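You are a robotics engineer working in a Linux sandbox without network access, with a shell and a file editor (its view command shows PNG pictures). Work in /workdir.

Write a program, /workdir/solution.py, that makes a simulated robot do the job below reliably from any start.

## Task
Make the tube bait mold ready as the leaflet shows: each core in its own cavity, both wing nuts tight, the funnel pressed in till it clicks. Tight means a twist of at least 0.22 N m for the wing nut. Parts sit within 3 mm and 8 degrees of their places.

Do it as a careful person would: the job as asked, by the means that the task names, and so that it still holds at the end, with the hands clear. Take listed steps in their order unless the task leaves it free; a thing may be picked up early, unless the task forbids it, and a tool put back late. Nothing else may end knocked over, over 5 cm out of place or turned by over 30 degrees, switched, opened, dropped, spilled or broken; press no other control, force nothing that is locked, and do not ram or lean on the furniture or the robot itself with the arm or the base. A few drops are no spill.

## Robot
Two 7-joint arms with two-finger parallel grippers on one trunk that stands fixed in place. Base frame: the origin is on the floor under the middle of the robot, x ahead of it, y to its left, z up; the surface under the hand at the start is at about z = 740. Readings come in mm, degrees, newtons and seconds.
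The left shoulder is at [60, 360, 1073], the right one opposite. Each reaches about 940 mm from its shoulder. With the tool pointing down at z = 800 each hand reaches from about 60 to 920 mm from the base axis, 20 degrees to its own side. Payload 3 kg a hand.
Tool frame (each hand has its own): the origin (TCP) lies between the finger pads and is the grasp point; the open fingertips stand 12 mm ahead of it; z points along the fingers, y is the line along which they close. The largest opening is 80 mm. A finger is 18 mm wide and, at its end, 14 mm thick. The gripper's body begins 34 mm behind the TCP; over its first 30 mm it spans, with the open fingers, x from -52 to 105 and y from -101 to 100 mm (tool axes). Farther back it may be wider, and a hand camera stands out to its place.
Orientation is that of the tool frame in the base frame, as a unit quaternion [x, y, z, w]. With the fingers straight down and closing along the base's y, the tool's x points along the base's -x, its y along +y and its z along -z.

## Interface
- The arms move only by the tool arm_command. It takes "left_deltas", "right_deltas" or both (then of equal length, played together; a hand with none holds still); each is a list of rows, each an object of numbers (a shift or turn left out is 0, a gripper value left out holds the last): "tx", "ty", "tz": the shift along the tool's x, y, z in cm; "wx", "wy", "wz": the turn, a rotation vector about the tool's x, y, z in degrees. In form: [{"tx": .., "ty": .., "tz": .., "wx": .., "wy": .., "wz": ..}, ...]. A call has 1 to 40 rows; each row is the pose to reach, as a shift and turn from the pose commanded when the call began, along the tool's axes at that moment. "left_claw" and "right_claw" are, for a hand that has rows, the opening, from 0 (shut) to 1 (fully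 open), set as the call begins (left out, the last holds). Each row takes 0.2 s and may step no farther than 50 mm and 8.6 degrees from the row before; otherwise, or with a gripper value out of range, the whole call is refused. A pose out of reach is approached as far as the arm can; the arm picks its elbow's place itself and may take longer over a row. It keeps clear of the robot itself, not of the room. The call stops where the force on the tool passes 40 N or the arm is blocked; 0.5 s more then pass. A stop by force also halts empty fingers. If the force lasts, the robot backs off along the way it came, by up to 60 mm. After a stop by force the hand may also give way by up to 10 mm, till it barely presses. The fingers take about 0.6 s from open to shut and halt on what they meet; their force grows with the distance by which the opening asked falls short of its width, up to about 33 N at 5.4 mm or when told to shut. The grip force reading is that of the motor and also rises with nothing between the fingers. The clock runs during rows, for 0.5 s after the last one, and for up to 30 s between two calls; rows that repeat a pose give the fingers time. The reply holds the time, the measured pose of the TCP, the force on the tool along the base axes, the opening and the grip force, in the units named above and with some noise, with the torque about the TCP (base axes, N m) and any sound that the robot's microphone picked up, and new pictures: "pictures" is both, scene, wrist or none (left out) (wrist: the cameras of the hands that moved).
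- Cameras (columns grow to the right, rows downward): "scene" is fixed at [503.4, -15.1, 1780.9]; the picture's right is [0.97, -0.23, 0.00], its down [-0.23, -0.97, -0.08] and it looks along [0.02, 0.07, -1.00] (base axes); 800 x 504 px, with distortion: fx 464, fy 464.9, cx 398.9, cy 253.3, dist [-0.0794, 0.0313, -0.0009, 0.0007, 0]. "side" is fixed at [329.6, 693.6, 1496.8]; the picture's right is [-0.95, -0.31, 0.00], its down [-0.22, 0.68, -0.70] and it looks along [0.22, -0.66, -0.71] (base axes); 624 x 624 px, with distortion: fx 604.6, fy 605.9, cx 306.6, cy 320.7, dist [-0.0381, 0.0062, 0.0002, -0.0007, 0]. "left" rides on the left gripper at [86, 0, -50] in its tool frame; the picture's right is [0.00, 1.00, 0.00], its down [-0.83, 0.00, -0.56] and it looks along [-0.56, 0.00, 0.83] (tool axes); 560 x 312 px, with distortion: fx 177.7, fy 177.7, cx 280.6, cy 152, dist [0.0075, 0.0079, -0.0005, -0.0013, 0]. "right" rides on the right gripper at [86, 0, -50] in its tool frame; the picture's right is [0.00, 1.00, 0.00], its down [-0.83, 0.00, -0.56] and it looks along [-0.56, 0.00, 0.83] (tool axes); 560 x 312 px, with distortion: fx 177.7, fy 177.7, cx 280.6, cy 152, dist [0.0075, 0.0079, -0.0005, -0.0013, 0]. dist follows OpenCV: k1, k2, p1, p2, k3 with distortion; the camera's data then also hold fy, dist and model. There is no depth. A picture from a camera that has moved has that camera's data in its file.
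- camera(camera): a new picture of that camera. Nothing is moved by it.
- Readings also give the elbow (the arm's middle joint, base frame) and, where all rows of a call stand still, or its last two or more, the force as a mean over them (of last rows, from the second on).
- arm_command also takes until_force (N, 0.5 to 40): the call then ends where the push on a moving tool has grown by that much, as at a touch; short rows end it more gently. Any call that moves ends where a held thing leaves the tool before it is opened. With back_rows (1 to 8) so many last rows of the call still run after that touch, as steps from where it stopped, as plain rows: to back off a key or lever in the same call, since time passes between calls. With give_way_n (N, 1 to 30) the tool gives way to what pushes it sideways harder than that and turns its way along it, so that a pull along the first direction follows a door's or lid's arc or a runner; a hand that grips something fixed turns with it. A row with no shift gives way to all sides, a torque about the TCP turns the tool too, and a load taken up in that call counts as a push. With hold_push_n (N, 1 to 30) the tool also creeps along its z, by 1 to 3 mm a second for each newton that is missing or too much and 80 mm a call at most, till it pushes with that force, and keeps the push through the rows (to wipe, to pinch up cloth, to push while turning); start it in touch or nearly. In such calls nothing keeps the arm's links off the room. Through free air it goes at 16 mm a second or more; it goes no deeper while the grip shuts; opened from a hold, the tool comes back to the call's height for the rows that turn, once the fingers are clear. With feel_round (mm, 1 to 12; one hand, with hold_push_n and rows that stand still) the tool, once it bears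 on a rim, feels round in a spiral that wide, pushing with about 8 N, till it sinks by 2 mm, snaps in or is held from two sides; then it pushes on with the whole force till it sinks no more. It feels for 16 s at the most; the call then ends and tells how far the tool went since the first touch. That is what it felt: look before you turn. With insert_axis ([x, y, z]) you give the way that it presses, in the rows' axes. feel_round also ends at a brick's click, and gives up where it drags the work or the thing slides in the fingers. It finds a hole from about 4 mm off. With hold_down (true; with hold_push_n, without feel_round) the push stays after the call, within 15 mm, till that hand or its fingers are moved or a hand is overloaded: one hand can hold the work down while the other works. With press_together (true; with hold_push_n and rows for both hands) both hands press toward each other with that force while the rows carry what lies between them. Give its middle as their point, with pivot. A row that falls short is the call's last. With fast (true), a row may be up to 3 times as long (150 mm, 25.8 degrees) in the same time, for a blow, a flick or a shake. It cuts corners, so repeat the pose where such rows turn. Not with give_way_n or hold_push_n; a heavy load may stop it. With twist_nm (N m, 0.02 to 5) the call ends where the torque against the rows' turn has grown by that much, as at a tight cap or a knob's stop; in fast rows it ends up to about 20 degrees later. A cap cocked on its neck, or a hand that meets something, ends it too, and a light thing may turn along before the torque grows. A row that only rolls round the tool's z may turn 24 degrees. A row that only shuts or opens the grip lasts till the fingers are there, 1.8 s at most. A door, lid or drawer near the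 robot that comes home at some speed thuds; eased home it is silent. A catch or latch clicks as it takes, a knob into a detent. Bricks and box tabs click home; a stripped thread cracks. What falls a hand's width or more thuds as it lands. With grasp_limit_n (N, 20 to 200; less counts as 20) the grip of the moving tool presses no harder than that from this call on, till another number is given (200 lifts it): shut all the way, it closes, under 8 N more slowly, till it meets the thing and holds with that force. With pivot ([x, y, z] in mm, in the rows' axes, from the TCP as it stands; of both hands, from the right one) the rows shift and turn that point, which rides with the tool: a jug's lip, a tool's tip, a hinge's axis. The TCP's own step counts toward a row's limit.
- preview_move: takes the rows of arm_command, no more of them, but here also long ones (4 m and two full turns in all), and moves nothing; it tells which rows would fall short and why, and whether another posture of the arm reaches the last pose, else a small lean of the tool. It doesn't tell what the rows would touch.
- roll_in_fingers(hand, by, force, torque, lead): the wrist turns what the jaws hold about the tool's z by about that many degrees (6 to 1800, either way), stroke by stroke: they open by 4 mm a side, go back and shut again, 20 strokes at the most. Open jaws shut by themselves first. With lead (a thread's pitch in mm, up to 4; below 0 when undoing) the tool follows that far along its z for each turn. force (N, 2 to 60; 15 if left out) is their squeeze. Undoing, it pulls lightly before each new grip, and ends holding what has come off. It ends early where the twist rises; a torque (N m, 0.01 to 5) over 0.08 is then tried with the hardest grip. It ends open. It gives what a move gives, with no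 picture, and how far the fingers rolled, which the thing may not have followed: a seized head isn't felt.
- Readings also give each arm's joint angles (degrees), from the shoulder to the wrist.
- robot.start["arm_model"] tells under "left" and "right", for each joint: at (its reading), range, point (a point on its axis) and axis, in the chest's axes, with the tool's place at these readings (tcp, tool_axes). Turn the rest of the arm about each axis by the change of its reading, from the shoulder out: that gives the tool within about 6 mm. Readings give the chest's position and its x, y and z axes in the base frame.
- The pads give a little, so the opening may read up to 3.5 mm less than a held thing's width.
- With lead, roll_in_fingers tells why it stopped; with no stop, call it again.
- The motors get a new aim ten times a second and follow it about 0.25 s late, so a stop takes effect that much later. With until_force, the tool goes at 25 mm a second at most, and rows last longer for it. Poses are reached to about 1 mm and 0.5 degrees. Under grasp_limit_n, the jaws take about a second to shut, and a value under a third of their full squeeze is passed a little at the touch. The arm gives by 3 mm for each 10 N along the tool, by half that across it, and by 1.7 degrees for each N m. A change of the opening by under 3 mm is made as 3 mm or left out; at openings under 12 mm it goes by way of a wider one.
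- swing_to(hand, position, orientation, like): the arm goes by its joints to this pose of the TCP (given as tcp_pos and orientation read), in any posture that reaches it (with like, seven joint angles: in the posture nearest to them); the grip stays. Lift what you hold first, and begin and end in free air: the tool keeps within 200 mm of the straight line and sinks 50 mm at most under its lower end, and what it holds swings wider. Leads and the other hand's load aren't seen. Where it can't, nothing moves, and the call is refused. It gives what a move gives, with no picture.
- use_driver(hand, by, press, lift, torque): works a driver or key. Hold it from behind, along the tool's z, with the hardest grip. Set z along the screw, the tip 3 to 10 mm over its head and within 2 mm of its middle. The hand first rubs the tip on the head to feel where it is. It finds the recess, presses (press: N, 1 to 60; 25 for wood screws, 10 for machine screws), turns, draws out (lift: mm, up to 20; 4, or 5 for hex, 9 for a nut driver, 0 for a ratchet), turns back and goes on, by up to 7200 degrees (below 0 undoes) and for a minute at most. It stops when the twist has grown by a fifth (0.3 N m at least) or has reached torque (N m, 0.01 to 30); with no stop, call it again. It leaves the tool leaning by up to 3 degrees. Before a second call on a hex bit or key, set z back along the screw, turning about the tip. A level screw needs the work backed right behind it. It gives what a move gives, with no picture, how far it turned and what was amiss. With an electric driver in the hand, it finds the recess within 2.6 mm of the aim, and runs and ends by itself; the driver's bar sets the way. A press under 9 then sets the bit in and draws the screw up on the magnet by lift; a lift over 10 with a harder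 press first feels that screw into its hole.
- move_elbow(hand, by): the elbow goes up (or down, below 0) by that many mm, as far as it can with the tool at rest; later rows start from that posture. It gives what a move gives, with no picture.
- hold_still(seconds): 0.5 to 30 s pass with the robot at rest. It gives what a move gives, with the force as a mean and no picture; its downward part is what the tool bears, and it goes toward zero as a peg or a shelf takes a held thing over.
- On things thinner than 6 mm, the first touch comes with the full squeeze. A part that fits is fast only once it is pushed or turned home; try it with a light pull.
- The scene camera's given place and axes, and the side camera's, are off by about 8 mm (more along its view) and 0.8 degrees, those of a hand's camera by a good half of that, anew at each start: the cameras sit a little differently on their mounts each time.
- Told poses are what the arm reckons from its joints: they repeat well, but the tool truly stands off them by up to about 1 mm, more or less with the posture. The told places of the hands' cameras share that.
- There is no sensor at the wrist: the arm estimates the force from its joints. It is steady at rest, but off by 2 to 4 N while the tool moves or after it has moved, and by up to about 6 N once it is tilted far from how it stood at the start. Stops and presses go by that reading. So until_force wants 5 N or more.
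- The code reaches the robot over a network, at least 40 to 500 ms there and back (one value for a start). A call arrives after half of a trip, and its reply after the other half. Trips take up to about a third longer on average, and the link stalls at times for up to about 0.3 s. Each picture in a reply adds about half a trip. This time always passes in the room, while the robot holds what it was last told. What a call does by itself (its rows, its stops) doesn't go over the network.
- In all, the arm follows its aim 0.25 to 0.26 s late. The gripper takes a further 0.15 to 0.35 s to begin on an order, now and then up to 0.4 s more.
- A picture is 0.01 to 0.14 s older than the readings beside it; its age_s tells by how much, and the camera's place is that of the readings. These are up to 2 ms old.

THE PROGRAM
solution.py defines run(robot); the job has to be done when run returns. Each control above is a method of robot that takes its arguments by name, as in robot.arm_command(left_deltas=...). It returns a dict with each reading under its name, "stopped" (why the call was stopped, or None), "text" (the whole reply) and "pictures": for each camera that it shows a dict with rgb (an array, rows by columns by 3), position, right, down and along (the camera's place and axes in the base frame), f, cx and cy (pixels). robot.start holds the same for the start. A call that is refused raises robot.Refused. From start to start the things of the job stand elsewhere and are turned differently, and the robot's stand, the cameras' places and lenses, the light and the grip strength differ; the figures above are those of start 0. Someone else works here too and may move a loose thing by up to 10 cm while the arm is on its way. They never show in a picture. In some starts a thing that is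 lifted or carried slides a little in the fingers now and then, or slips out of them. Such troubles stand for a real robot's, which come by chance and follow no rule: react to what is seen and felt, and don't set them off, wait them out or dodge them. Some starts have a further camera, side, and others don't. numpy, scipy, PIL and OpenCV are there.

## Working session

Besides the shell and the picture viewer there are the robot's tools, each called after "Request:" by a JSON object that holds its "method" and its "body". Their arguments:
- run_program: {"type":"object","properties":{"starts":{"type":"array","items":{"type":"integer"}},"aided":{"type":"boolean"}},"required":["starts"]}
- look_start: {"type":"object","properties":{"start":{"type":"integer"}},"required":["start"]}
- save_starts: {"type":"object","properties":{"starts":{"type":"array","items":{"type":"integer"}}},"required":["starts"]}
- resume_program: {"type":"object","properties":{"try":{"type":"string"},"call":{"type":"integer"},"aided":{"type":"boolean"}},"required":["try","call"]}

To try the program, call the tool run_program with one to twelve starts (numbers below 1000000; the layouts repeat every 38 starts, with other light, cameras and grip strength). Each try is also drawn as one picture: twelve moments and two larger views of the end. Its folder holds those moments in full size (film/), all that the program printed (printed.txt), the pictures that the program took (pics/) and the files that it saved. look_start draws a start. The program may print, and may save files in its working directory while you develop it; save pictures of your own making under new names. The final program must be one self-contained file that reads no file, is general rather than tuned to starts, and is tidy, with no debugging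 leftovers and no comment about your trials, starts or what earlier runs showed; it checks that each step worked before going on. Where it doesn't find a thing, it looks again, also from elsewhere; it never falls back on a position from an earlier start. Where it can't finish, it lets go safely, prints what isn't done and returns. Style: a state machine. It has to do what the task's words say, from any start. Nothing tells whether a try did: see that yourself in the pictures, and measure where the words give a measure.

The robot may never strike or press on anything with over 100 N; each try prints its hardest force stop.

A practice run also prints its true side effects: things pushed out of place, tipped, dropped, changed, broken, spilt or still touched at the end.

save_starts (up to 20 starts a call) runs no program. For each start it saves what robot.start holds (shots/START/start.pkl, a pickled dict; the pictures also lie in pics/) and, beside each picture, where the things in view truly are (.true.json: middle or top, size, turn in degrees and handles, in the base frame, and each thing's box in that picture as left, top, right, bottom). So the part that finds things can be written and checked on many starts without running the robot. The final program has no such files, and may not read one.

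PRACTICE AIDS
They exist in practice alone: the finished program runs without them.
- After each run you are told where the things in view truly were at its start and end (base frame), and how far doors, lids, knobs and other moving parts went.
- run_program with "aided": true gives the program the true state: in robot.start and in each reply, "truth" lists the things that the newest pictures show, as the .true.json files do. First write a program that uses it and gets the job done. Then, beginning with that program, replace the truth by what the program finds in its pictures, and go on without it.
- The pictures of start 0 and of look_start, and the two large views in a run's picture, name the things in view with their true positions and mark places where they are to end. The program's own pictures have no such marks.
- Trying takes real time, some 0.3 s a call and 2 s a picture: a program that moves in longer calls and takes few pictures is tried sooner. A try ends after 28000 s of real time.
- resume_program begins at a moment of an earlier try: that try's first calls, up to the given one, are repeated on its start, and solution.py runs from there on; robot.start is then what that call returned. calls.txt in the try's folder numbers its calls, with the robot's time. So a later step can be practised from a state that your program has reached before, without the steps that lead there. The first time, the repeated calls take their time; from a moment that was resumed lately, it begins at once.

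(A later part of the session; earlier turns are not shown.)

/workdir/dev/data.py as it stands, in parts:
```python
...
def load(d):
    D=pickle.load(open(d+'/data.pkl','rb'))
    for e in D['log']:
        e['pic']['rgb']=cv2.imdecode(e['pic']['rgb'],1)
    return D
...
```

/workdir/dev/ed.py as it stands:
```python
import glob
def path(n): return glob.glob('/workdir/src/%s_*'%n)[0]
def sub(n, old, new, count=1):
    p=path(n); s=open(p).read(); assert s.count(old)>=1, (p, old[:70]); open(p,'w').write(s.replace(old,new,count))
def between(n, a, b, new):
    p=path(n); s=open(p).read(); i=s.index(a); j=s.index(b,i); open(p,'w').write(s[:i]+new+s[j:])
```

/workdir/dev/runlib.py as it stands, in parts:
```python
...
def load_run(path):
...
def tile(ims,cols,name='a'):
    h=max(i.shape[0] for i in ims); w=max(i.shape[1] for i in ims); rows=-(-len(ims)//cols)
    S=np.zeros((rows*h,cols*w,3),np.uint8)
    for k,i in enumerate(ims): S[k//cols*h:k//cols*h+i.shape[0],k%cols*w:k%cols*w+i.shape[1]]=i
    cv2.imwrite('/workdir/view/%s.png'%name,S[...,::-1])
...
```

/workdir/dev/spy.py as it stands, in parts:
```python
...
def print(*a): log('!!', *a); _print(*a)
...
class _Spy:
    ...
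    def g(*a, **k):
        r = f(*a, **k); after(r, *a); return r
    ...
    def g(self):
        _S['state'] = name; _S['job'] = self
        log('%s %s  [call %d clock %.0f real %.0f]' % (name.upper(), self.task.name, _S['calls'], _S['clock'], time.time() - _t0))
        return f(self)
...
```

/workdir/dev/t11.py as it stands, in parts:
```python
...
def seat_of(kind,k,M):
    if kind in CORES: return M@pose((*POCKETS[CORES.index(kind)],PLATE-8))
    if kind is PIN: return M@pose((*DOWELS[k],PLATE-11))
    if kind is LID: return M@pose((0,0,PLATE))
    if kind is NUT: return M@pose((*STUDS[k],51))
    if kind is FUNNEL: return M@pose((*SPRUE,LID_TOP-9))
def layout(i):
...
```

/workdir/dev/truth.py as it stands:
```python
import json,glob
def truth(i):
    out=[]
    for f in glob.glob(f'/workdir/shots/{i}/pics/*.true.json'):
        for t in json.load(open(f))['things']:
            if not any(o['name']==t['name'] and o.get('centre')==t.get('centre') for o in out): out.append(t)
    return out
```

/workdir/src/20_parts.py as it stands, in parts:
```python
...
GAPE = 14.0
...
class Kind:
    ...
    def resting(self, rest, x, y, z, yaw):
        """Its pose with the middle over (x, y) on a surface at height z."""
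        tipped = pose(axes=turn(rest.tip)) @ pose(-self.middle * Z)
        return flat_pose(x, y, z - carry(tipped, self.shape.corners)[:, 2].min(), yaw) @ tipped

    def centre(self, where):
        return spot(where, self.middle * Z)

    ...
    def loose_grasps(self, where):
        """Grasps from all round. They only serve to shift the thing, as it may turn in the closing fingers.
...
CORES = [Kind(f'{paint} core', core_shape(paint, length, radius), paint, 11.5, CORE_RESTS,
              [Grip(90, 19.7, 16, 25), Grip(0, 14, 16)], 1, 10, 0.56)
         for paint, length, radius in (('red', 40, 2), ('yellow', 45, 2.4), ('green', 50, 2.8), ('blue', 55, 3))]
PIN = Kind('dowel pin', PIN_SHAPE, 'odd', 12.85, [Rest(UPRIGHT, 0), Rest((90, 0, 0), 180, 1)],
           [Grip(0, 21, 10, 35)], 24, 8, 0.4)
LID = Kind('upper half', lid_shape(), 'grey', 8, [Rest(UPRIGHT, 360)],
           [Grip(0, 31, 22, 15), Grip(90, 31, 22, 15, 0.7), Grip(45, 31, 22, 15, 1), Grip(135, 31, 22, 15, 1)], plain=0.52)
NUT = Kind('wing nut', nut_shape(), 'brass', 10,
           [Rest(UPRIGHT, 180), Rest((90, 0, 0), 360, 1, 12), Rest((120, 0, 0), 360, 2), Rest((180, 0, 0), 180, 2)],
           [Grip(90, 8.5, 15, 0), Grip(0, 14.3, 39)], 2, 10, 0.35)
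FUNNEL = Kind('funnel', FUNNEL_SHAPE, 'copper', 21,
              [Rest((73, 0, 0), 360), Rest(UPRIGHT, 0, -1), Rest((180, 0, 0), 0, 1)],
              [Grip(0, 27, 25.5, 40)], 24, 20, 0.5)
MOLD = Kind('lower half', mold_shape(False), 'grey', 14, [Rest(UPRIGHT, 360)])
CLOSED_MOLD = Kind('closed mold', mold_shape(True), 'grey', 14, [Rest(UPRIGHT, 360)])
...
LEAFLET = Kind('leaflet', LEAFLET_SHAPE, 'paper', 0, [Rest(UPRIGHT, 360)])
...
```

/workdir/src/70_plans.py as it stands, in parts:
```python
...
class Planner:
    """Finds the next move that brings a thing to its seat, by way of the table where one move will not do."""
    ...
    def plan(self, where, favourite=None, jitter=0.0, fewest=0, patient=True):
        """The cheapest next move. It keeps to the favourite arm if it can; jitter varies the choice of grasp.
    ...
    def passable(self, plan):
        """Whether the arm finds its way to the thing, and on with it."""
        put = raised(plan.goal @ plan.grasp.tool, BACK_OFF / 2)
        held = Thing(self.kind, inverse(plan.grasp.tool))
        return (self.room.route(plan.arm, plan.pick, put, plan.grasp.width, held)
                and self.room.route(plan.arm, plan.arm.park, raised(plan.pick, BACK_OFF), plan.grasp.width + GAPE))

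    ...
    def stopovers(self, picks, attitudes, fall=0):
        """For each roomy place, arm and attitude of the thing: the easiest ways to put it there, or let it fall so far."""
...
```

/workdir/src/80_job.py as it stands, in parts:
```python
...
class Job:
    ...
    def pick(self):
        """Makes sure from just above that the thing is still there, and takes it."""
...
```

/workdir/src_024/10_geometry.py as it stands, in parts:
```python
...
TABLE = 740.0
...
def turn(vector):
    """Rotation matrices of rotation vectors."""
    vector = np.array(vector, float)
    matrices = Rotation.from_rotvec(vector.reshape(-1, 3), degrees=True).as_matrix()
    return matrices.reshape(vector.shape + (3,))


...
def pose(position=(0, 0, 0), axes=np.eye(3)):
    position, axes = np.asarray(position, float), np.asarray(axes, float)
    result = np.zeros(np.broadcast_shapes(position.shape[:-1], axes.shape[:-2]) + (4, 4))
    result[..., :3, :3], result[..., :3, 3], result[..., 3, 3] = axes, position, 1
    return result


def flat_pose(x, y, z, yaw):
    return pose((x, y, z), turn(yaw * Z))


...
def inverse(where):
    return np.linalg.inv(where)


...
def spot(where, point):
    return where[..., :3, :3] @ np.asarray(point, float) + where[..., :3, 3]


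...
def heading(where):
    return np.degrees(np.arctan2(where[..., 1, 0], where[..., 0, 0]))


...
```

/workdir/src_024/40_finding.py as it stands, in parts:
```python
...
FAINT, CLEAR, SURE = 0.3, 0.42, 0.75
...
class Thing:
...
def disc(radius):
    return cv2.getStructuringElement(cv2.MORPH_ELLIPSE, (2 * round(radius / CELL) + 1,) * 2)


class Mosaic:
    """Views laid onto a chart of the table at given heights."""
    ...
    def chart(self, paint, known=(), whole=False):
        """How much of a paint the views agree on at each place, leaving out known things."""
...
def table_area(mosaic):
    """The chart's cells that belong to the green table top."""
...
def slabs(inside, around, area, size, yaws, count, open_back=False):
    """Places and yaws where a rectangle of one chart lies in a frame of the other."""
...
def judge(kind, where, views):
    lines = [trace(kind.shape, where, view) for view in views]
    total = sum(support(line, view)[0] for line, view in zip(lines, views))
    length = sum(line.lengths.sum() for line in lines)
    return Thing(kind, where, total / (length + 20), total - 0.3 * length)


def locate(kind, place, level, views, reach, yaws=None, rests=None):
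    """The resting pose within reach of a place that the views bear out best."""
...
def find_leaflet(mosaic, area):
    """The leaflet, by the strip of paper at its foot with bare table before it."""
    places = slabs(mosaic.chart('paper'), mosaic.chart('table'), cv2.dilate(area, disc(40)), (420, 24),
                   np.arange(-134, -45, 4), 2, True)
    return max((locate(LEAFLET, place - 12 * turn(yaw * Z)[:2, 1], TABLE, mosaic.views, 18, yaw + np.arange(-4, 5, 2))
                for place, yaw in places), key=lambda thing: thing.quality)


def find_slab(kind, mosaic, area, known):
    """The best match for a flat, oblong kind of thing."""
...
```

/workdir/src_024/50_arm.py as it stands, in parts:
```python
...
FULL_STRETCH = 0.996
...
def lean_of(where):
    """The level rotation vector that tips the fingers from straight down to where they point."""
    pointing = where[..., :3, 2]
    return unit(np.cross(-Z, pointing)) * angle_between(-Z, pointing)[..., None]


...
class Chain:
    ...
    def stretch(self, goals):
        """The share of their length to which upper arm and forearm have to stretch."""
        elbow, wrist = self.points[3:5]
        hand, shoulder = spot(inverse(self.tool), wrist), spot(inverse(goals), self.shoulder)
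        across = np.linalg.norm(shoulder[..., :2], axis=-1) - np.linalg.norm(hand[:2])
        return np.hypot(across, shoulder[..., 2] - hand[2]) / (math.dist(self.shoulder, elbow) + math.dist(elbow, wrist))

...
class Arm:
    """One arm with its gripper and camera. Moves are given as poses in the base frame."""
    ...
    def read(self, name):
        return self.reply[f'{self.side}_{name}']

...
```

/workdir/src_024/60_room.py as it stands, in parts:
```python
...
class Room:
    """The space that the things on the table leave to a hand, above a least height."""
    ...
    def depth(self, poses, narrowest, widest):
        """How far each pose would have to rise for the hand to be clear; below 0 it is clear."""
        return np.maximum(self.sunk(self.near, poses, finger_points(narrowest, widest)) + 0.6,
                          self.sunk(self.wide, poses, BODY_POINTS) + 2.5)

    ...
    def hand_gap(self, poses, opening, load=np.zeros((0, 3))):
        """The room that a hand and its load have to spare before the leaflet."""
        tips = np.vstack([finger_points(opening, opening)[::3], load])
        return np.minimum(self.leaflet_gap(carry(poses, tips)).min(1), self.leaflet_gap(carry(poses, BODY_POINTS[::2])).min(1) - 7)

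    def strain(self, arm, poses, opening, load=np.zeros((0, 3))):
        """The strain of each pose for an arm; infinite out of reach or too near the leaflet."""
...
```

```bash
cd /workdir; cat > dev/t27.py <<'EOF'
exec(open('/workdir/dev/runlib.py').read())
V,F=load_run('runs/024_start20')
tile([V[k].picture['rgb'] for k in (0,1,2,3,4,5,9,10,11)],3)
ims=[]
for ks in (range(6),range(6,12),range(12,18)):
    m=Mosaic([V[k] for k in ks],TABLE+8); a=table_area(m)
    ims.append((np.dstack([m.chart('paper'),m.chart('table'),a*0.5])*255).clip(0,255).astype(np.uint8)[::-1,::-1][:,150:700])
tile(ims,3,'b')
EOF
python3 dev/t27.py; cat src/30_views.py | sed -n 1,140p
```

```text
# ---------------------------------------------------------------- pictures

def finger_solids(opening):
    inner = opening / 2
    tip = box((-9, 9), (inner, inner + 14), (12,))
    root = box((-11, 11), (inner, inner + 28), (-40,))
    return [np.vstack([tip, root]) * (1, side, 1) for side in (1, -1)]


def sample(image, pixels):
    """Bilinear look-up at a two-dimensional array of pixels."""
    pixels = pixels.astype(np.float32)
    return cv2.remap(image, pixels[..., 0], pixels[..., 1], cv2.INTER_LINEAR)


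def tints(rgb):
    """log(red / green), log(blue / green) and log brightness."""
    logs = np.log(cv2.GaussianBlur(np.float32(rgb), (0, 0), 0.7) + 8)
    return np.dstack([logs[..., 0] - logs[..., 1], logs[..., 2] - logs[..., 1], logs.mean(2)])


class Camera:
    """What is known about one hand's camera."""

    def __init__(self, picture, tool):
        told = pose(picture['position'], np.column_stack([picture[k] for k in ('right', 'down', 'along')]))
        self.told_mount = inverse(tool) @ told
        self.mount_error = np.zeros(6)
        self.table_tint = np.zeros(3, np.float32)

    @property
    def mount(self):
        return self.told_mount @ pose(self.mount_error[:3], turn(self.mount_error[3:]))

    def learn_table(self, views):
        """Takes the greenest colour in the views as the table's."""
        colours = np.vstack([tints(view.rgb)[::3, ::3].reshape(-1, 3) for view in views])
        greenness = -(2 * colours[:, 0] + colours[:, 1])
        self.table_tint = np.median(colours[greenness > np.percentile(greenness, 95) - 0.2], 0)

    def learn_mount(self, views):
        """A first correction of the mount, from where the open fingers' pads show."""
        self.mount_error = np.zeros(6)
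        mean = dict(views[0].picture, rgb=np.mean([view.rgb for view in views], 0))
        pads = View(mean, self, pose(), None)
        shifts = grid(*[np.arange(-15, 15.1, 1.25)] * 3)
        shift = shifts[np.argmax(support(trace(PADS_SHAPE, pose(), pads), pads, shifts))]
        found = refine(PADS_SHAPE, pose(shift), [pads], (5, 5, 5, 0.01, 0.01, 0.01))
        self.mount_error[:3] = -found[:3, 3] @ self.told_mount[:3, :3]


class View:
    """A picture from a hand's camera."""

    def __init__(self, picture, camera, tool, opening):
        self.picture, self.camera, self.tool, self.opening = picture, camera, tool, opening
        self.rgb = picture['rgb']
        self.focus = np.array([picture['f'], picture.get('fy', picture['f'])])
        self.middle = np.array([picture['cx'], picture['cy']])
        self.distortion = picture.get('dist', np.zeros(5))
        self.fresh, self.earlier = np.float32(1), None

    @property
    def frame(self):
        return self.tool @ self.camera.mount

    def project(self, points):
        frame = self.frame
        local = (points - frame[:3, 3]) @ frame[:3, :3]
        x, y = (np.clip(local[..., k] / np.maximum(local[..., 2], 1), -3, 3) for k in (0, 1))
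        k1, k2, p1, p2, k3 = self.distortion
        r2 = x * x + y * y
        gain = 1 + r2 * (k1 + r2 * (k2 + r2 * k3))
        bent = [x * gain + 2 * p1 * x * y + p2 * (r2 + 2 * x * x), y * gain + p1 * (r2 + 2 * y * y) + 2 * p2 * x * y]
        return np.stack(bent, -1) * self.focus + self.middle

    def slopes(self, points):
        """Pixels of points, and how they move for each mm along the base axes."""
        pixels = self.project(points[:, None] + np.vstack([np.zeros(3), np.eye(3) * 0.1]))
        return pixels[:, 0], (pixels[:, 1:] - pixels[:, :1]) / 0.1

    def cover(self, solids):
        """The pixels that convex solids cover."""
        mask = np.zeros(self.rgb.shape[:2], np.uint8)
        for corners in solids:
            cv2.fillConvexPoly(mask, cv2.convexHull(np.round(self.project(corners) * 8).astype(np.int32)), 1, shift=3)
        return mask

    @cached_property
    def free(self):
        """1 where the hand itself is not in the way."""
        fingers = [] if self.opening is None else finger_solids(self.opening)
        hidden = self.cover([carry(self.tool, corners) for corners in fingers])
        if fingers:
            hidden[int(0.88 * len(hidden)):] = 1
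        hidden[0] = hidden[:, 0] = hidden[:, -1] = 1
        return 1 - cv2.dilate(hidden, np.ones((5, 5), np.uint8)).astype(np.float32)

    def without(self, solids):
        """This view with the pixels left out that solids cover."""
        other = copy.copy(self)
        other.free = self.free * (1 - cv2.dilate(self.cover(solids), np.ones((5, 5), np.uint8)))
        return other

    def besides(self, things):
        """This view with known things blanked, all but their broad grey faces, on which something else may lie."""
        known = np.zeros(self.rgb.shape[:2], np.uint8)
        for thing in things:
            shape, line = thing.kind.shape, trace(thing.kind.shape, thing.pose, self)
            parts = [corners for corners, paint in shape.solids if paint or np.ptp(corners, axis=0).max() < 60]
            known |= self.cover([carry(thing.pose, corners) for corners in parts + shape.rims])
            along = line.normals[:, ::-1] * (1, -1) * line.lengths[:, None] / 2
            cv2.polylines(known, np.int32(np.stack([line.pixels - along, line.pixels + along], 1).round()), False, 1)
        other = copy.copy(self)
        other.fresh = 1 - cv2.dilate(known, np.ones((3, 3), np.uint8)).astype(np.float32)
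        return other

    def ground(self):
        """The picture without its small things or, if there is an earlier one from here, without its new things."""
        if self.earlier is None:
            return cv2.medianBlur(self.rgb, 2 * int(np.clip(3000 / (self.frame[2, 3] - TABLE), 8, 30)) + 1)
        before = cv2.convertScaleAbs(self.earlier.rgb, alpha=np.median((self.rgb + 1.0) / (self.earlier.rgb + 1.0)))
        return np.clip(self.rgb, cv2.erode(before, None), cv2.dilate(before, None))

    def wiped(self, things):
        """This view as it would be without some small things."""
        covered = cv2.dilate(self.cover([solid for thing in things for solid in thing.solids]), np.ones((9, 9), np.uint8))
        picture = dict(self.picture, rgb=np.where(covered[..., None], self.ground(), self.rgb))
        return View(picture, self.camera, self.tool, self.opening)

    @lru_cache(12)
    def paint(self, name):
        """How much each pixel looks like a paint. 'odd' is whatever stands out from the ground."""
        if name == 'odd':
            apart = (tints(self.rgb) - tints(self.ground())) * np.float32((3, 2, 1))
            return 1 - 1 / (1 + np.einsum('ijk,ijk->ij', apart, apart) / 0.25 ** 2)
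        red, blue, light = cv2.split(tints(self.rgb) - self.camera.table_tint)
        if name == 'paper':
```

View /workdir/view/a.png

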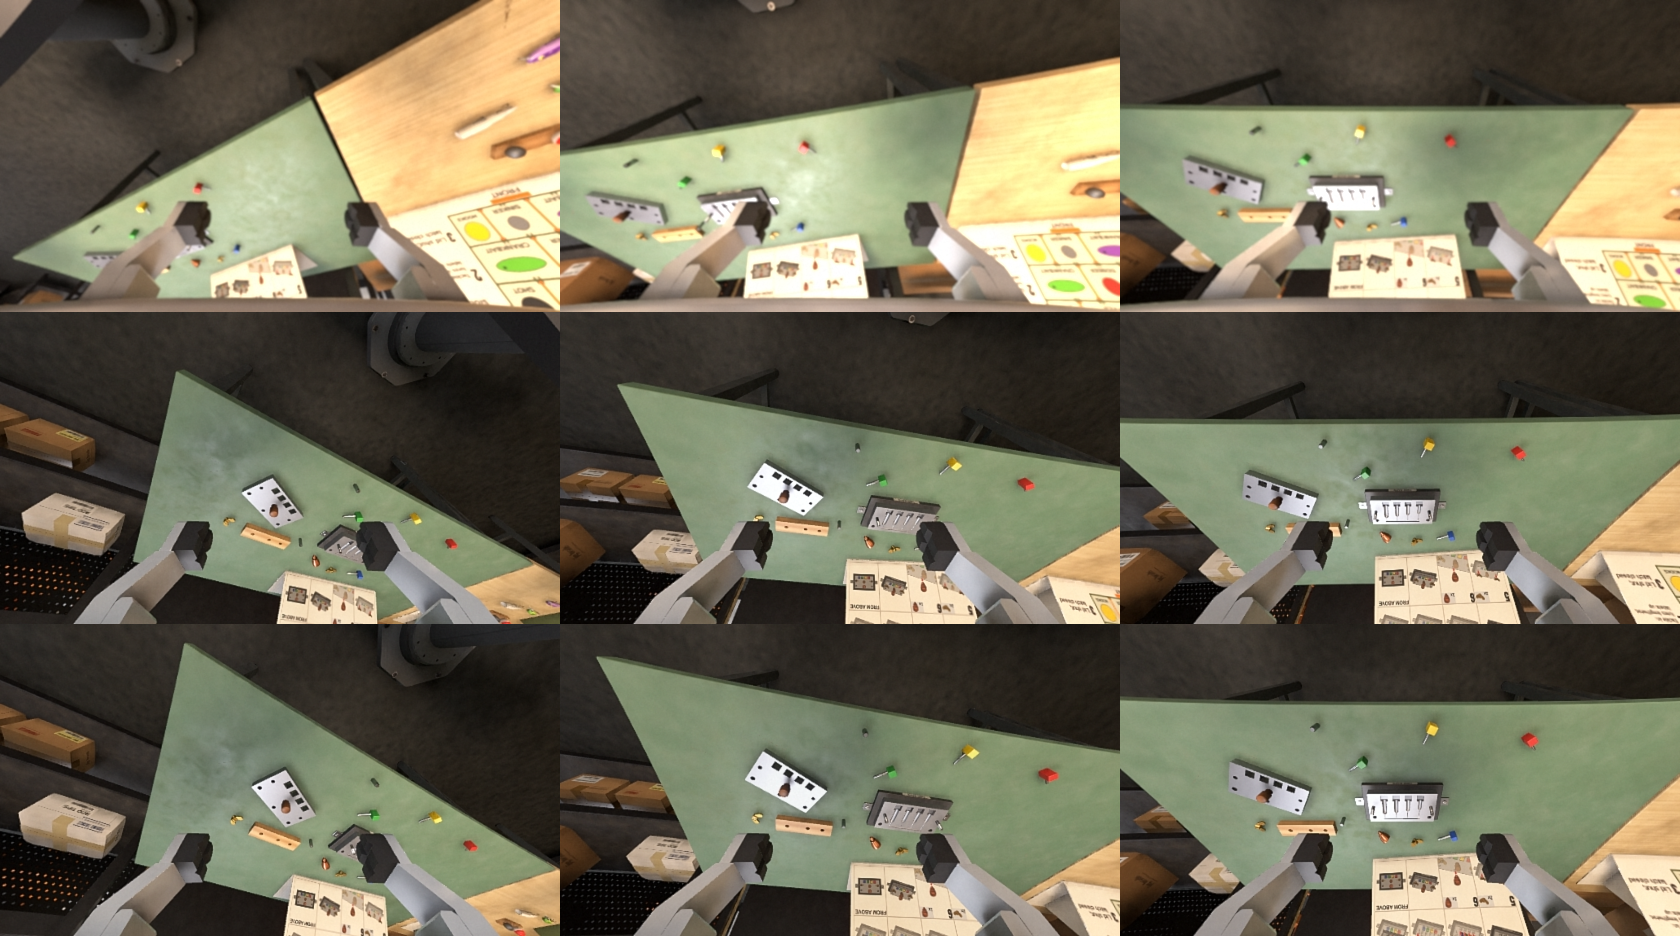

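View /workdir/view/b.png

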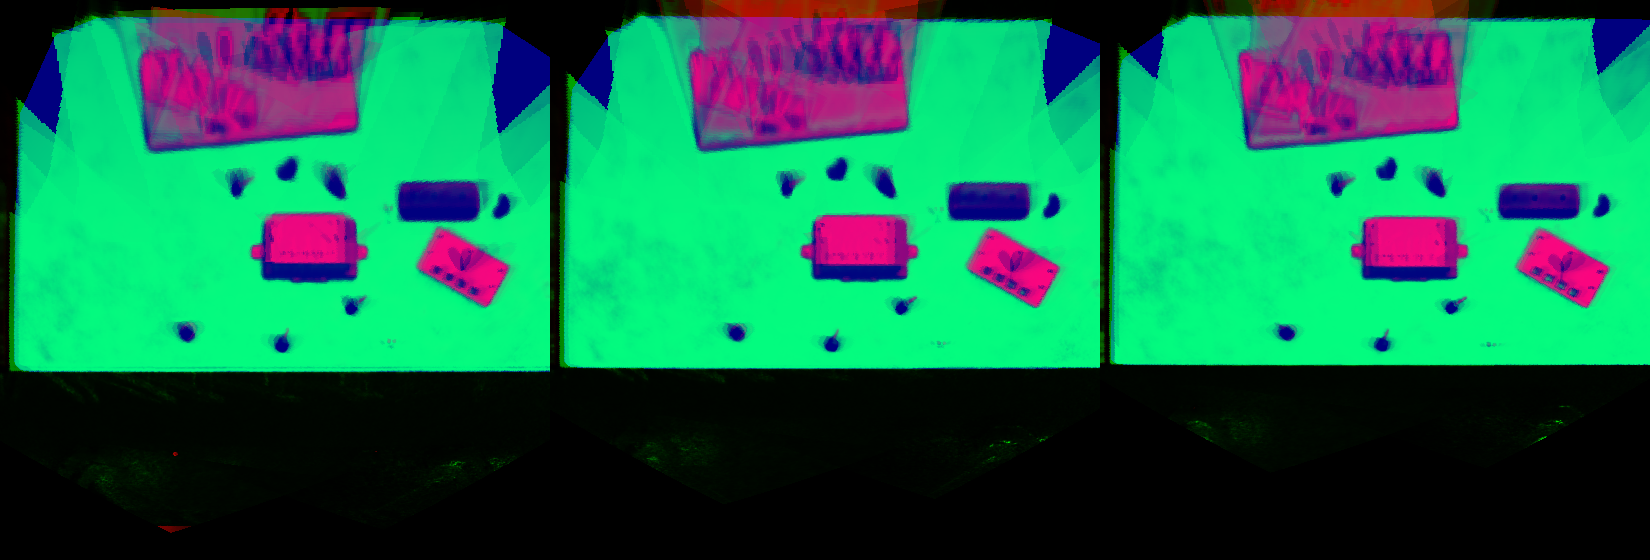

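```bash
cd /workdir; sed -n 140,150p src/30_views.py; cat > dev/t27.py <<'EOF'
exec(open('/workdir/dev/runlib.py').read())
for run in sys.argv[1:]:
  V,F=load_run(run)
  E=[v for v in V.values() if v.e['state']=='explore']
  good=[e for e in F if e.get('fit')=='leaflet'][-1]['pose']
  for k in range(0,len(E),6):
    m=Mosaic(E[k:k+6],TABLE+8); a=table_area(m); out=[]
    paper,table=m.chart('paper'),m.chart('table')
    for inside in (paper,np.sqrt(paper*(1-table)),np.minimum(2*paper,1-table)):
        P=slabs(inside,table,cv2.dilate(a,disc(40)),(420,24),np.arange(-134,-45,4),8,True)
        d=[math.dist(p-12*turn(y*Z)[:2,1],good[:2,3]) for p,y in P]
        out.append('%d(%.0f)'%(np.argmin(d),min(d)))
    print(run[5:],*out,end=' | ',flush=True)
EOF
(python3 dev/t27.py runs/024_* runs/023_* > /tmp/a.txt 2>&1 & python3 dev/t27.py runs/022_* runs/021_* > /tmp/b.txt 2>&1; wait); cat /tmp/a.txt /tmp/b.txt
```

```text
        if name == 'paper':
            return self.paint('grey') * np.clip(1 + 2.5 * light, 0, 1)
        (red_from, blue_from), (red_to, blue_to), width = PAINTS[name]
        red, blue, red_span, blue_span = red - red_from, blue - blue_from, red_to - red_from, blue_to - blue_from
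        along = np.clip((red * red_span + blue * blue_span) / (red_span ** 2 + blue_span ** 2), 0, 1)
        return 1 / (1 + (((red - along * red_span) ** 2 + (blue - along * blue_span) ** 2) / width ** 2) ** 2)

    @lru_cache(5)
    def gradients(self):
        """Colour gradients along columns and rows, relative to the brightness there."""
        smooth = cv2.GaussianBlur(np.float32(self.rgb), (0, 0), 0.6)
024_start1 0(9) 0(9) 0(9) | 024_start12 0(15) 0(15) 0(15) | 024_start15 0(29) 0(31) 0(31) | 024_start20 0(20) 0(20) 0(20) | 024_start20 0(18) 0(20) 0(20) | 024_start20 0(16) 0(18) 0(18) | 024_start35 0(40) 0(42) 0(40) | 024_start36 0(39) 0(39) 0(39) | 024_start37 0(21) 0(21) 0(21) | 024_start5 0(19) 0(19) 0(19) | 023_start27 0(15) 0(17) 0(17) | 023_start28 0(24) 0(24) 0(24) | 023_start29 0(20) 0(22) 0(22) | 023_start30 0(10) 0(11) 0(11) | 023_start31 0(24) 0(24) 0(24) | 023_start32 0(10) 0(10) 0(10) | 023_start33 0(1) 0(1) 0(1) | 023_start34 0(8) 0(11) 0(15) | 022_start18 0(17) 0(17) 0(17) | 022_start19 0(23) 0(24) 0(24) | 022_start21 0(19) 0(21) 0(21) | 022_start22 0(6) 0(8) 0(8) | 022_start23 0(22) 0(22) 0(22) | 022_start24 0(5) 0(5) 0(13) | 022_start25 0(11) 0(11) 0(11) | 022_start26 0(25) 0(24) 0(24) | 021_start10 0(20) 0(20) 0(20) | 021_start11 0(17) 0(19) 0(19) | 021_start12 0(15) 0(15) 0(15) | 021_start13 0(13) 0(12) 0(13) | 021_start14 0(9) 0(11) 0(9) | 021_start15 0(29) 0(29) 0(29) | 021_start16 0(15) 0(16) 0(16) | 021_start17 0(22) 0(23) 0(24) | 021_start9 0(15) 0(16) 0(16) | 
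```

```bash
cd /workdir; cat > dev/t27.py <<'EOF'
exec(open('/workdir/dev/runlib.py').read())
for run in sys.argv[1:]:
  V,F=load_run(run)
  E=[v for v in V.values() if v.e['state']=='explore']
  good=[e for e in F if e.get('fit')=='leaflet'][-1]
  print(run, 'q%.2f'%good['q'], good['pose'][:2,3], heading(good['pose']).round()); good=good['pose']
  for v in E:
    v.camera=copy.copy(v.camera); v.camera.mount_error=np.zeros(6)
  for k in range(0,len(E),6):
    m=Mosaic(E[k:k+6],TABLE+8); a=table_area(m); out=[]
    paper,table=m.chart('paper'),m.chart('table')
    P=slabs(paper,table,cv2.dilate(a,disc(40)),(420,24),np.arange(-134,-45,4),2,True)
    p,y=P[0]; p=p-12*turn(y*Z)[:2,1]
    t=locate(LEAFLET,p,TABLE,m.views,18,y+np.arange(-4,5,2))
    print('  ',spot(inverse(good),np.append(p,TABLE))[:2],y,'fit q%.2f'%t.quality,spot(inverse(good),t.pose[:3,3])[:2],heading(t.pose).round(),'true q%.2f'%judge(LEAFLET,good,m.views).quality, 'found q%.2f'%find_leaflet(m,a).quality)
EOF
python3 dev/t27.py runs/024_start{20,35,36,15}; sed -n 150,263p src/30_views.py
```

```text
runs/024_start20 q1.08 [954.42  45.15] -82.0
   [ 238.56 -311.39] -110 fit q0.30 [ 233.09 -324.86] -106.0 true q1.00 found q0.30
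   [ 238.29 -313.37] -110 fit q0.26 [ 233.03 -322.81] -106.0 true q1.03 found q1.03
   [  2.53 -16.81] -82 fit q1.08 [0. 0.] -82.0 true q1.08 found q1.08
runs/024_start35 q0.94 [936.38 206.69] -110.0
   [ 10.39 -21.41] -110 fit q0.94 [-0.  0.] -110.0 true q0.94 found q0.94
runs/024_start36 q1.25 [1005.11 -150.32] -84.0
   [ -5.91 -14.56] -90 fit q1.25 [0. 0.] -84.0 true q1.25 found q1.25
runs/024_start15 q1.37 [926.57 -39.31] -87.0
   [ -1.42 -20.49] -86 fit q1.37 [-0.  0.] -87.0 true q1.37 found q1.37
        smooth = cv2.GaussianBlur(np.float32(self.rgb), (0, 0), 0.6)
        level = cv2.GaussianBlur(smooth.mean(2), (0, 0), 4)[..., None] + 25
        return [cv2.Scharr(smooth, -1, *order) / 32 / level for order in ((1, 0), (0, 1))]

    @lru_cache(8)
    def edges(self):
        """The edges' doubled direction at each pixel, as a vector that is 1 long for a clear edge."""
        gx, gy = self.gradients()
        field = cv2.GaussianBlur(np.dstack([(gx * gx - gy * gy).sum(2), (2 * gx * gy).sum(2)]), (0, 0), 0.5)
        return field / (np.linalg.norm(field, axis=2, keepdims=True) + 0.05 ** 2) * (self.free * self.fresh)[..., None]


@dataclass
class Trace:
    """The outline that a shape would show in a view."""
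    points: np.ndarray
    pixels: np.ndarray
    slopes: np.ndarray
    normals: np.ndarray
    lengths: np.ndarray
    bounding: np.ndarray
    paints: np.ndarray


def trace(shape, where, view):
    seen, bounding = shape.outline(spot(inverse(where), view.frame[:3, 3]))
    points = carry(where, shape.points[seen])
    pixels, slopes = view.slopes(points)
    spans = np.einsum('ni,nij->nj', shape.spans[seen] @ where[:3, :3].T, slopes)
    outward = np.einsum('ni,nij->nj', (shape.lefts[seen] + shape.rights[seen]) @ where[:3, :3].T, slopes)
    normals = unit(spans[:, ::-1] * (1, -1))
    normals *= np.where(np.sum(normals * outward, 1) < 0, -1, 1)[:, None]
    fields = points, pixels, slopes, normals, np.linalg.norm(spans, axis=1), bounding, shape.paints[seen]
    keep = sample(view.free, pixels[None])[0] > 0.99 if len(seen) else []
    return Trace(*(field[keep] for field in fields))


def support(line, view, shifts=np.zeros((1, 3))):
    """For each shift of an outline, whole or point by point: how many pixels lie along edges and bound its own paint."""
    if not len(line.points):
        return np.zeros(shifts.shape[-2])
    nx, ny = line.normals.T
    doubled = np.column_stack([nx * nx - ny * ny, 2 * nx * ny]) * line.lengths[:, None]
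    pixels = line.pixels[:, None] + shifts @ line.slopes
    total = np.einsum('nsk,nk->s', sample(view.edges(), pixels), doubled)
    for paint in set(line.paints[line.bounding]) - {''}:
        own = line.bounding & (line.paints == paint)
        inside, outside = (sample(view.paint(paint), pixels[own] + step * line.normals[own, None]) for step in (-1.5, 1.8))
        total += line.lengths[own] @ (inside - outside)
    return total


def edge_offsets(line, view, reach):
    """How far along its normal each outline point has to go to meet an edge, and that edge's weight."""
    steps = np.arange(-reach - 0.5, reach + 0.75, 0.5)
    pixels = line.pixels[:, None] + steps[:, None] * line.normals[:, None]
    along_x, along_y = (sample(gradient, pixels) for gradient in view.gradients())
    nx, ny = line.normals.T[:, :, None, None]
    across = np.linalg.norm(along_x * nx + along_y * ny, axis=2)
    along = np.linalg.norm(along_y * nx - along_x * ny, axis=2)
    before, middle, after = across[:, :-2], across[:, 1:-1], across[:, 2:]
    strength = np.clip(across - along, 0, None)[:, 1:-1] * (middle >= np.maximum(before, after))
    strength = strength / (strength + 0.08) * (sample(view.free, pixels)[:, 1:-1] > 0.99)
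    best = np.argmax(strength * np.exp(-0.7 * (steps[1:-1] / reach) ** 2), 1)
    before, middle, after, strength = (a[np.arange(len(best)), best] for a in (before, middle, after, strength))
    fraction = np.clip(0.5 * (before - after) / np.minimum(before - 2 * middle + after, -1e-6), -0.5, 0.5)
    return steps[best + 1] + 0.5 * fraction, strength


MOUNT_PLAY = np.array([4, 4, 4, 0.5, 0.5, 0.5])


def refine(shape, where, views, play, basis=None, reaches=(4, 3, 2, 2), cameras=()):
    """Moves a shape till its outline lies on the pictures' edges.

    play is how far it may be off along and about the axes of basis. The mounts of the
    given cameras are fitted along with it.
    """
    basis = pose(where[:3, 3]) if basis is None else basis
    local = inverse(basis) @ where
    stiffness = np.concatenate([play] + [MOUNT_PLAY] * len(cameras)) ** -2.0
    state = np.concatenate([np.zeros(6)] + [camera.mount_error for camera in cameras])
    for reach in reaches:
        rows, offsets, weights = [np.zeros((0, len(state)))], [[]], [[]]
        for view in views:
            line = trace(shape, where, view)
            if len(line.points) < 4:
                continue
            offset, strength = edge_offsets(line, view, reach)
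            pull = np.einsum('nij,nj->ni', line.slopes, line.normals)
            row = np.zeros((len(pull), len(state)))
            row[:, :6] = leverage(pull, line.points, basis[:3, 3] + basis[:3, :3] @ state[:3], basis[:3, :3])
            if view.camera in cameras:
                first = 6 + 6 * cameras.index(view.camera)
                row[:, first:first + 6] = -leverage(pull, line.points, view.frame[:3, 3], view.frame[:3, :3])
            rows.append(row)
            offsets.append(offset)
            weights.append(strength * line.lengths / 2)
        rows, offsets, weights = np.vstack(rows), np.concatenate(offsets), np.concatenate(weights)
        change = np.zeros(len(state))
        for tolerance in (reach, reach / 2, reach / 3.5):
            trust = weights / (1 + ((offsets - rows @ change) / tolerance) ** 2) ** 2
            change = np.linalg.solve(rows.T @ (trust[:, None] * rows) + np.diag(stiffness),
                                     rows.T @ (trust * offsets) - stiffness * state)
        state += change
        where = basis @ pose(state[:3], turn(state[3:6])) @ local
        for index, camera in enumerate(cameras):
            camera.mount_error = state[6 + 6 * index:12 + 6 * index].copy()
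    return where


def leverage(pull, points, pivot, axes):
    """Pixels that outline points move for each mm along, and each degree about, the axes."""
    return np.hstack([pull @ axes, np.radians(np.cross(points - pivot, pull) @ axes)])
```

```bash
cd /workdir; cat > /tmp/e3.py <<'EOF'
exec(open('/workdir/dev/ed.py').read())
between(40,"def find_leaflet(","def find_slab(",'''def find_leaflet(mosaic, area):
    """The leaflet, by the strip of paper at its foot with bare table before it."""
    table, found = mosaic.chart('table'), []
    paper = np.minimum(2 * mosaic.chart('paper'), 1 - table)
    for place, yaw in slabs(paper, table, cv2.dilate(area, disc(40)), (420, 24), np.arange(-134, -45, 4), 6, True):
        if all(match.quality < SURE for match in found):
            found.append(locate(LEAFLET, place, TABLE, mosaic.views, 22, yaw + np.arange(-6, 7, 2)))
    return max(found, key=lambda thing: thing.quality)


''')
EOF
python3 /tmp/e3.py; cat > dev/t27.py <<'EOF'
exec(open('/workdir/dev/runlib.py').read())
_l=locate; N=[0]
def locate(*a,**k): N[0]+=1; return _l(*a,**k)
for run in sys.argv[1:]:
  V,F=load_run(run)
  E=[v for v in V.values() if v.e['state']=='explore']
  good=[e for e in F if e.get('fit')=='leaflet'][-1]['pose']
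  for v in E:
    v.camera=copy.copy(v.camera); v.camera.mount_error=np.zeros(6)
  for k in range(0,len(E),6):
    m=Mosaic(E[k:k+6],TABLE+8); a=table_area(m); N[0]=0
    t=find_leaflet(m,a); print(run[14:],'n%d q%.2f d%.0f'%(N[0],t.quality,math.dist(t.pose[:3,3],good[:3,3])),end=' | ',flush=True)
EOF
(python3 dev/t27.py runs/024_* runs/023_* runs/020_* > /tmp/a.txt 2>&1 & python3 dev/t27.py runs/022_* runs/021_* > /tmp/b.txt 2>&1; wait); cat /tmp/a.txt /tmp/b.txt | cut -c1-1500
```

```text
1 n1 q1.13 d0 | 12 n1 q1.43 d0 | 15 n1 q1.37 d0 | 20 n1 q0.97 d6 | 20 n1 q1.00 d4 | 20 n1 q1.09 d0 | 35 n1 q0.93 d0 | 36 n1 q1.25 d0 | 37 n1 q1.34 d0 | 5 n1 q1.12 d0 | 27 n1 q1.54 d0 | 28 n1 q1.31 d0 | 29 n1 q1.01 d4 | 30 n1 q1.03 d0 | 31 n1 q1.01 d1 | 32 n1 q1.23 d5 | 33 n1 q1.22 d0 | 34 n1 q0.96 d0 | 1 n1 q1.13 d0 | 2 n1 q1.45 d0 | 3 n1 q1.17 d0 | 4 n1 q1.23 d0 | 5 n1 q1.06 d1 | 6 n1 q1.48 d0 | 7 n1 q1.32 d0 | 8 n1 q1.39 d0 | 18 n1 q1.37 d0 | 19 n1 q1.50 d1 | 21 n1 q1.09 d9 | 22 n1 q1.34 d0 | 23 n1 q1.18 d0 | 24 n1 q1.09 d8 | 25 n1 q1.35 d0 | 26 n1 q1.31 d1 | 10 n1 q1.45 d0 | 11 n1 q1.53 d0 | 12 n1 q1.38 d0 | 13 n1 q0.84 d7 | 14 n1 q1.44 d1 | 15 n1 q1.36 d0 | 16 n1 q1.48 d2 | 17 n1 q1.57 d0 | 9 n1 q1.48 d0 | 
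```

```bash
cd /workdir; cat > dev/t28.py <<'EOF'
import sys; A=sys.argv[1:]; __name__='x'
exec(open('/workdir/dev/t11.py').read())
s=pickle.load(open('shots/20/start.pkl','rb')); robot=types.SimpleNamespace(start=s)
arms=[Arm(robot,h) for h in('left','right')]
T,M,area=layout(20); print([ (t.kind.name,t.centre[:2].round()) for t in T if t.kind in(LEAFLET,MOLD,FUNNEL)])
T=[t for t in T if t.kind not in CORES+[PIN,LID,NUT,LEAFLET]]+[Thing(LEAFLET,flat_pose(954.4,45.2,TABLE,-82))]; M.kind=CLOSED_MOLD
room=Room(T); rng=np.random.default_rng(0)
for w in (NUT.resting(NUT.rests[1],879,-27,TABLE,129),NUT.resting(NUT.rests[2],899,-11,TABLE,-137)):
    t0=time.time(); P=Planner(NUT,arms,room,area,seat_of(NUT,0,M.pose),rng); p=P.plan(w)
    print(p and (p.arm.side,p.cost,p.grasp.loose,p.grasp.width,lean_of(p.pick),p.pick[:3,3]),time.time()-t0)
    G=NUT.loose_grasps(w); poses=np.array([w@g.tool for g in G])
    for arm in arms:
        ok=(np.linalg.norm(lean_of(poses),axis=1)<53)&(arm.chain.stretch(poses)<FULL_STRETCH); a=ok.sum()
        d=np.array([room.depth(poses[k][None],G[k].width,G[k].width+GAPE)[0] for k in np.flatnonzero(ok)]); k=np.flatnonzero(ok)[d<0]
        print(arm.side,len(G),'reach',a,'clear',len(k),'gap',(room.hand_gap(poses[k],40)>0).sum() if len(k) else 0,'strain',np.isfinite(room.strain(arm,poses[k],40)).sum(), 'min stretch',arm.chain.stretch(poses).min())
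        picks=[q for q in P.picks(w[None],G,lambda a:0) if q.arm is arm]; print('  picks',len(picks),sorted(round(q.cost,1) for q in picks)[:5])
        S=sorted(P.stopovers(picks,[pose(np.append(-NUT.centre(w)[:2],-TABLE))@w]),key=lambda p:p.cost); print('  stop',len(S),[bool(P.passable(q)) for q in S[:8]])
EOF
python3 dev/t28.py
```

```text
[('funnel', array([ 841., -122.])), ('lower half', array([720., -70.])), ('leaflet', array([938., -40.]))]
('right', np.float64(10.406723683408396), True, 34, array([ -0., -36.,   0.]), array([865.95, -22.58, 756.2 ])) 1.2470488548278809
left 8698 reach 14 clear 0 gap 0 strain 0 min stretch 0.9925630656410432
  picks 0 []
  stop 0 []
right 8698 reach 352 clear 5 gap 5 strain 5 min stretch 0.9650232811059996
  picks 5 [np.float64(6.6), np.float64(7.4), np.float64(8.4), np.float64(8.7), np.float64(8.9)]
  stop 14 [True, True, True, True, True, True, True, True]
None 0.8905868530273438
left 6930 reach 0 clear 0 gap 0 strain 0 min stretch 1.015086699687077
  picks 0 []
  stop 0 []
right 6930 reach 0 clear 0 gap 0 strain 0 min stretch 0.9973332888830945
  picks 0 []
  stop 0 []
```

```bash
cd /workdir; sed -n 188,211p runs/024_start20/out.txt | sed -e 's/  */ /g' | cut -c1-210
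```

```text
CHOOSE red core [call 115 clock 284 real 345]
 plan right cost 10.4 to [710. 170. 747.9] loose w 36 pick [867.6 -25.2 756.6] lean [ 3.5 -35.8] [ 20.9 -29.3]
INSPECT first wing nut [call 115 clock 284 real 347]
 c116 r 24 [819.6, -48.6, 827.3] F [0.1, -0.7, -0.7] Mz -0.14 w 80.0 q [ 22 59 0 71 17 28 -84] 
 c117 r 12 [851.9, -47.1, 804.6] F [0.1, -0.2, 0.1] Mz 0.08 w 80.0 q [ 23 67 -2 62 36 20 -47] 
 c118 r 2 {'pictures': 'wrist'} [851.8, -47.1, 804.3] F [0.2, -0.2, 0.1] Mz -0.02 w 80.0 q [ 23 67 -2 62 36 20 -47] 
 pic 41
 c119 r 17 [813.1, -1.2, 819.2] F [-0.3, -0.7, 0.4] Mz 0.11 w 80.0 q [ 57 77 -49 63 28 34 48] 
 c120 r 2 {'pictures': 'wrist'} [813.3, -1.8, 819.0] F [0.0, -0.5, 0.1] Mz 0.18 w 80.0 q [ 57 77 -49 63 28 34 48] 
 pic 42
 again wing nut q1.03 [879.2 -26. 747.6] yaw 129 tilt 90 | off [ 0.2 1. -0.4] yaw 130 tilt 90 [41, 42]
 plan right cost 11.5 to [690. 160. 747.9] loose w 36 pick [868.8 -24.6 758.6] lean [ 5.8 -35.5] [ 22.8 -27.9]
PICK first wing nut [call 120 clock 329 real 381]
 c121 r 0 {'hand': 'right', 'by': 300} [813.5, -1.5, 819.0] F [0.2, 0.1, 0.4] Mz 0.09 w 80.0 q [ 39 65 -17 63 -23 33 72] ['right hand out of reach, approached as far as the arm can: row 1']
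 c122 r 2 {'right_claw': 0.62} [813.6, -1.7, 818.9] F [0.2, 0.3, -0.1] Mz -0.06 w 49.9 q [ 39 65 -17 63 -23 33 72] 
 c123 r 24 [846.4, -15.5, 840.8] F [1.4, -0.5, 0.1] Mz -0.02 w 49.9 q [ 20 65 7 59 -43 30 -51] 
 c124 r 19 [868.8, -25.1, 793.4] F [1.4, -0.8, 0.9] Mz 0.09 w 49.9 q [ 12 78 21 47 -52 26 -138] 
 c125 r 2 {'pictures': 'wrist'} [869.0, -24.0, 793.5] F [-0.3, -1.4, 0.8] Mz -0.06 w 49.9 q [ 12 78 21 46 -52 27 -138] 
 pic 43
 judge wing nut q1.17 [878.6 -26.4 747.7] yaw 129 tilt 90 | off [-0.4 0.6 -0.3] yaw 130 tilt 90 [43]
 c126 r 15 {'until_force': 8} [868.3, -24.8, 759.0] F [1.2, -1.7, 0.8] Mz 0.01 w 49.9 q [ 14 85 21 39 -51 27 -140] 
 c127 r 8 {'until_force': 5} [868.7, -25.4, 755.5] F [0.0, -2.4, 1.0] Mz 0.24 w 49.9 q [ 14 86 21 38 -50 27 -141] ['stopped in row 8 (right hand): the force on the tool changed by as much as was asked']
 c128 r 2 {'right_claw': 0.0} [868.6, -25.4, 755.4] F [0.2, -2.0, 0.3] Mz 0.21 w 0.0 q [ 14 86 21 38 -50 27 -141] 
!! first wing nut: the fingers did not get hold of it as planned
```

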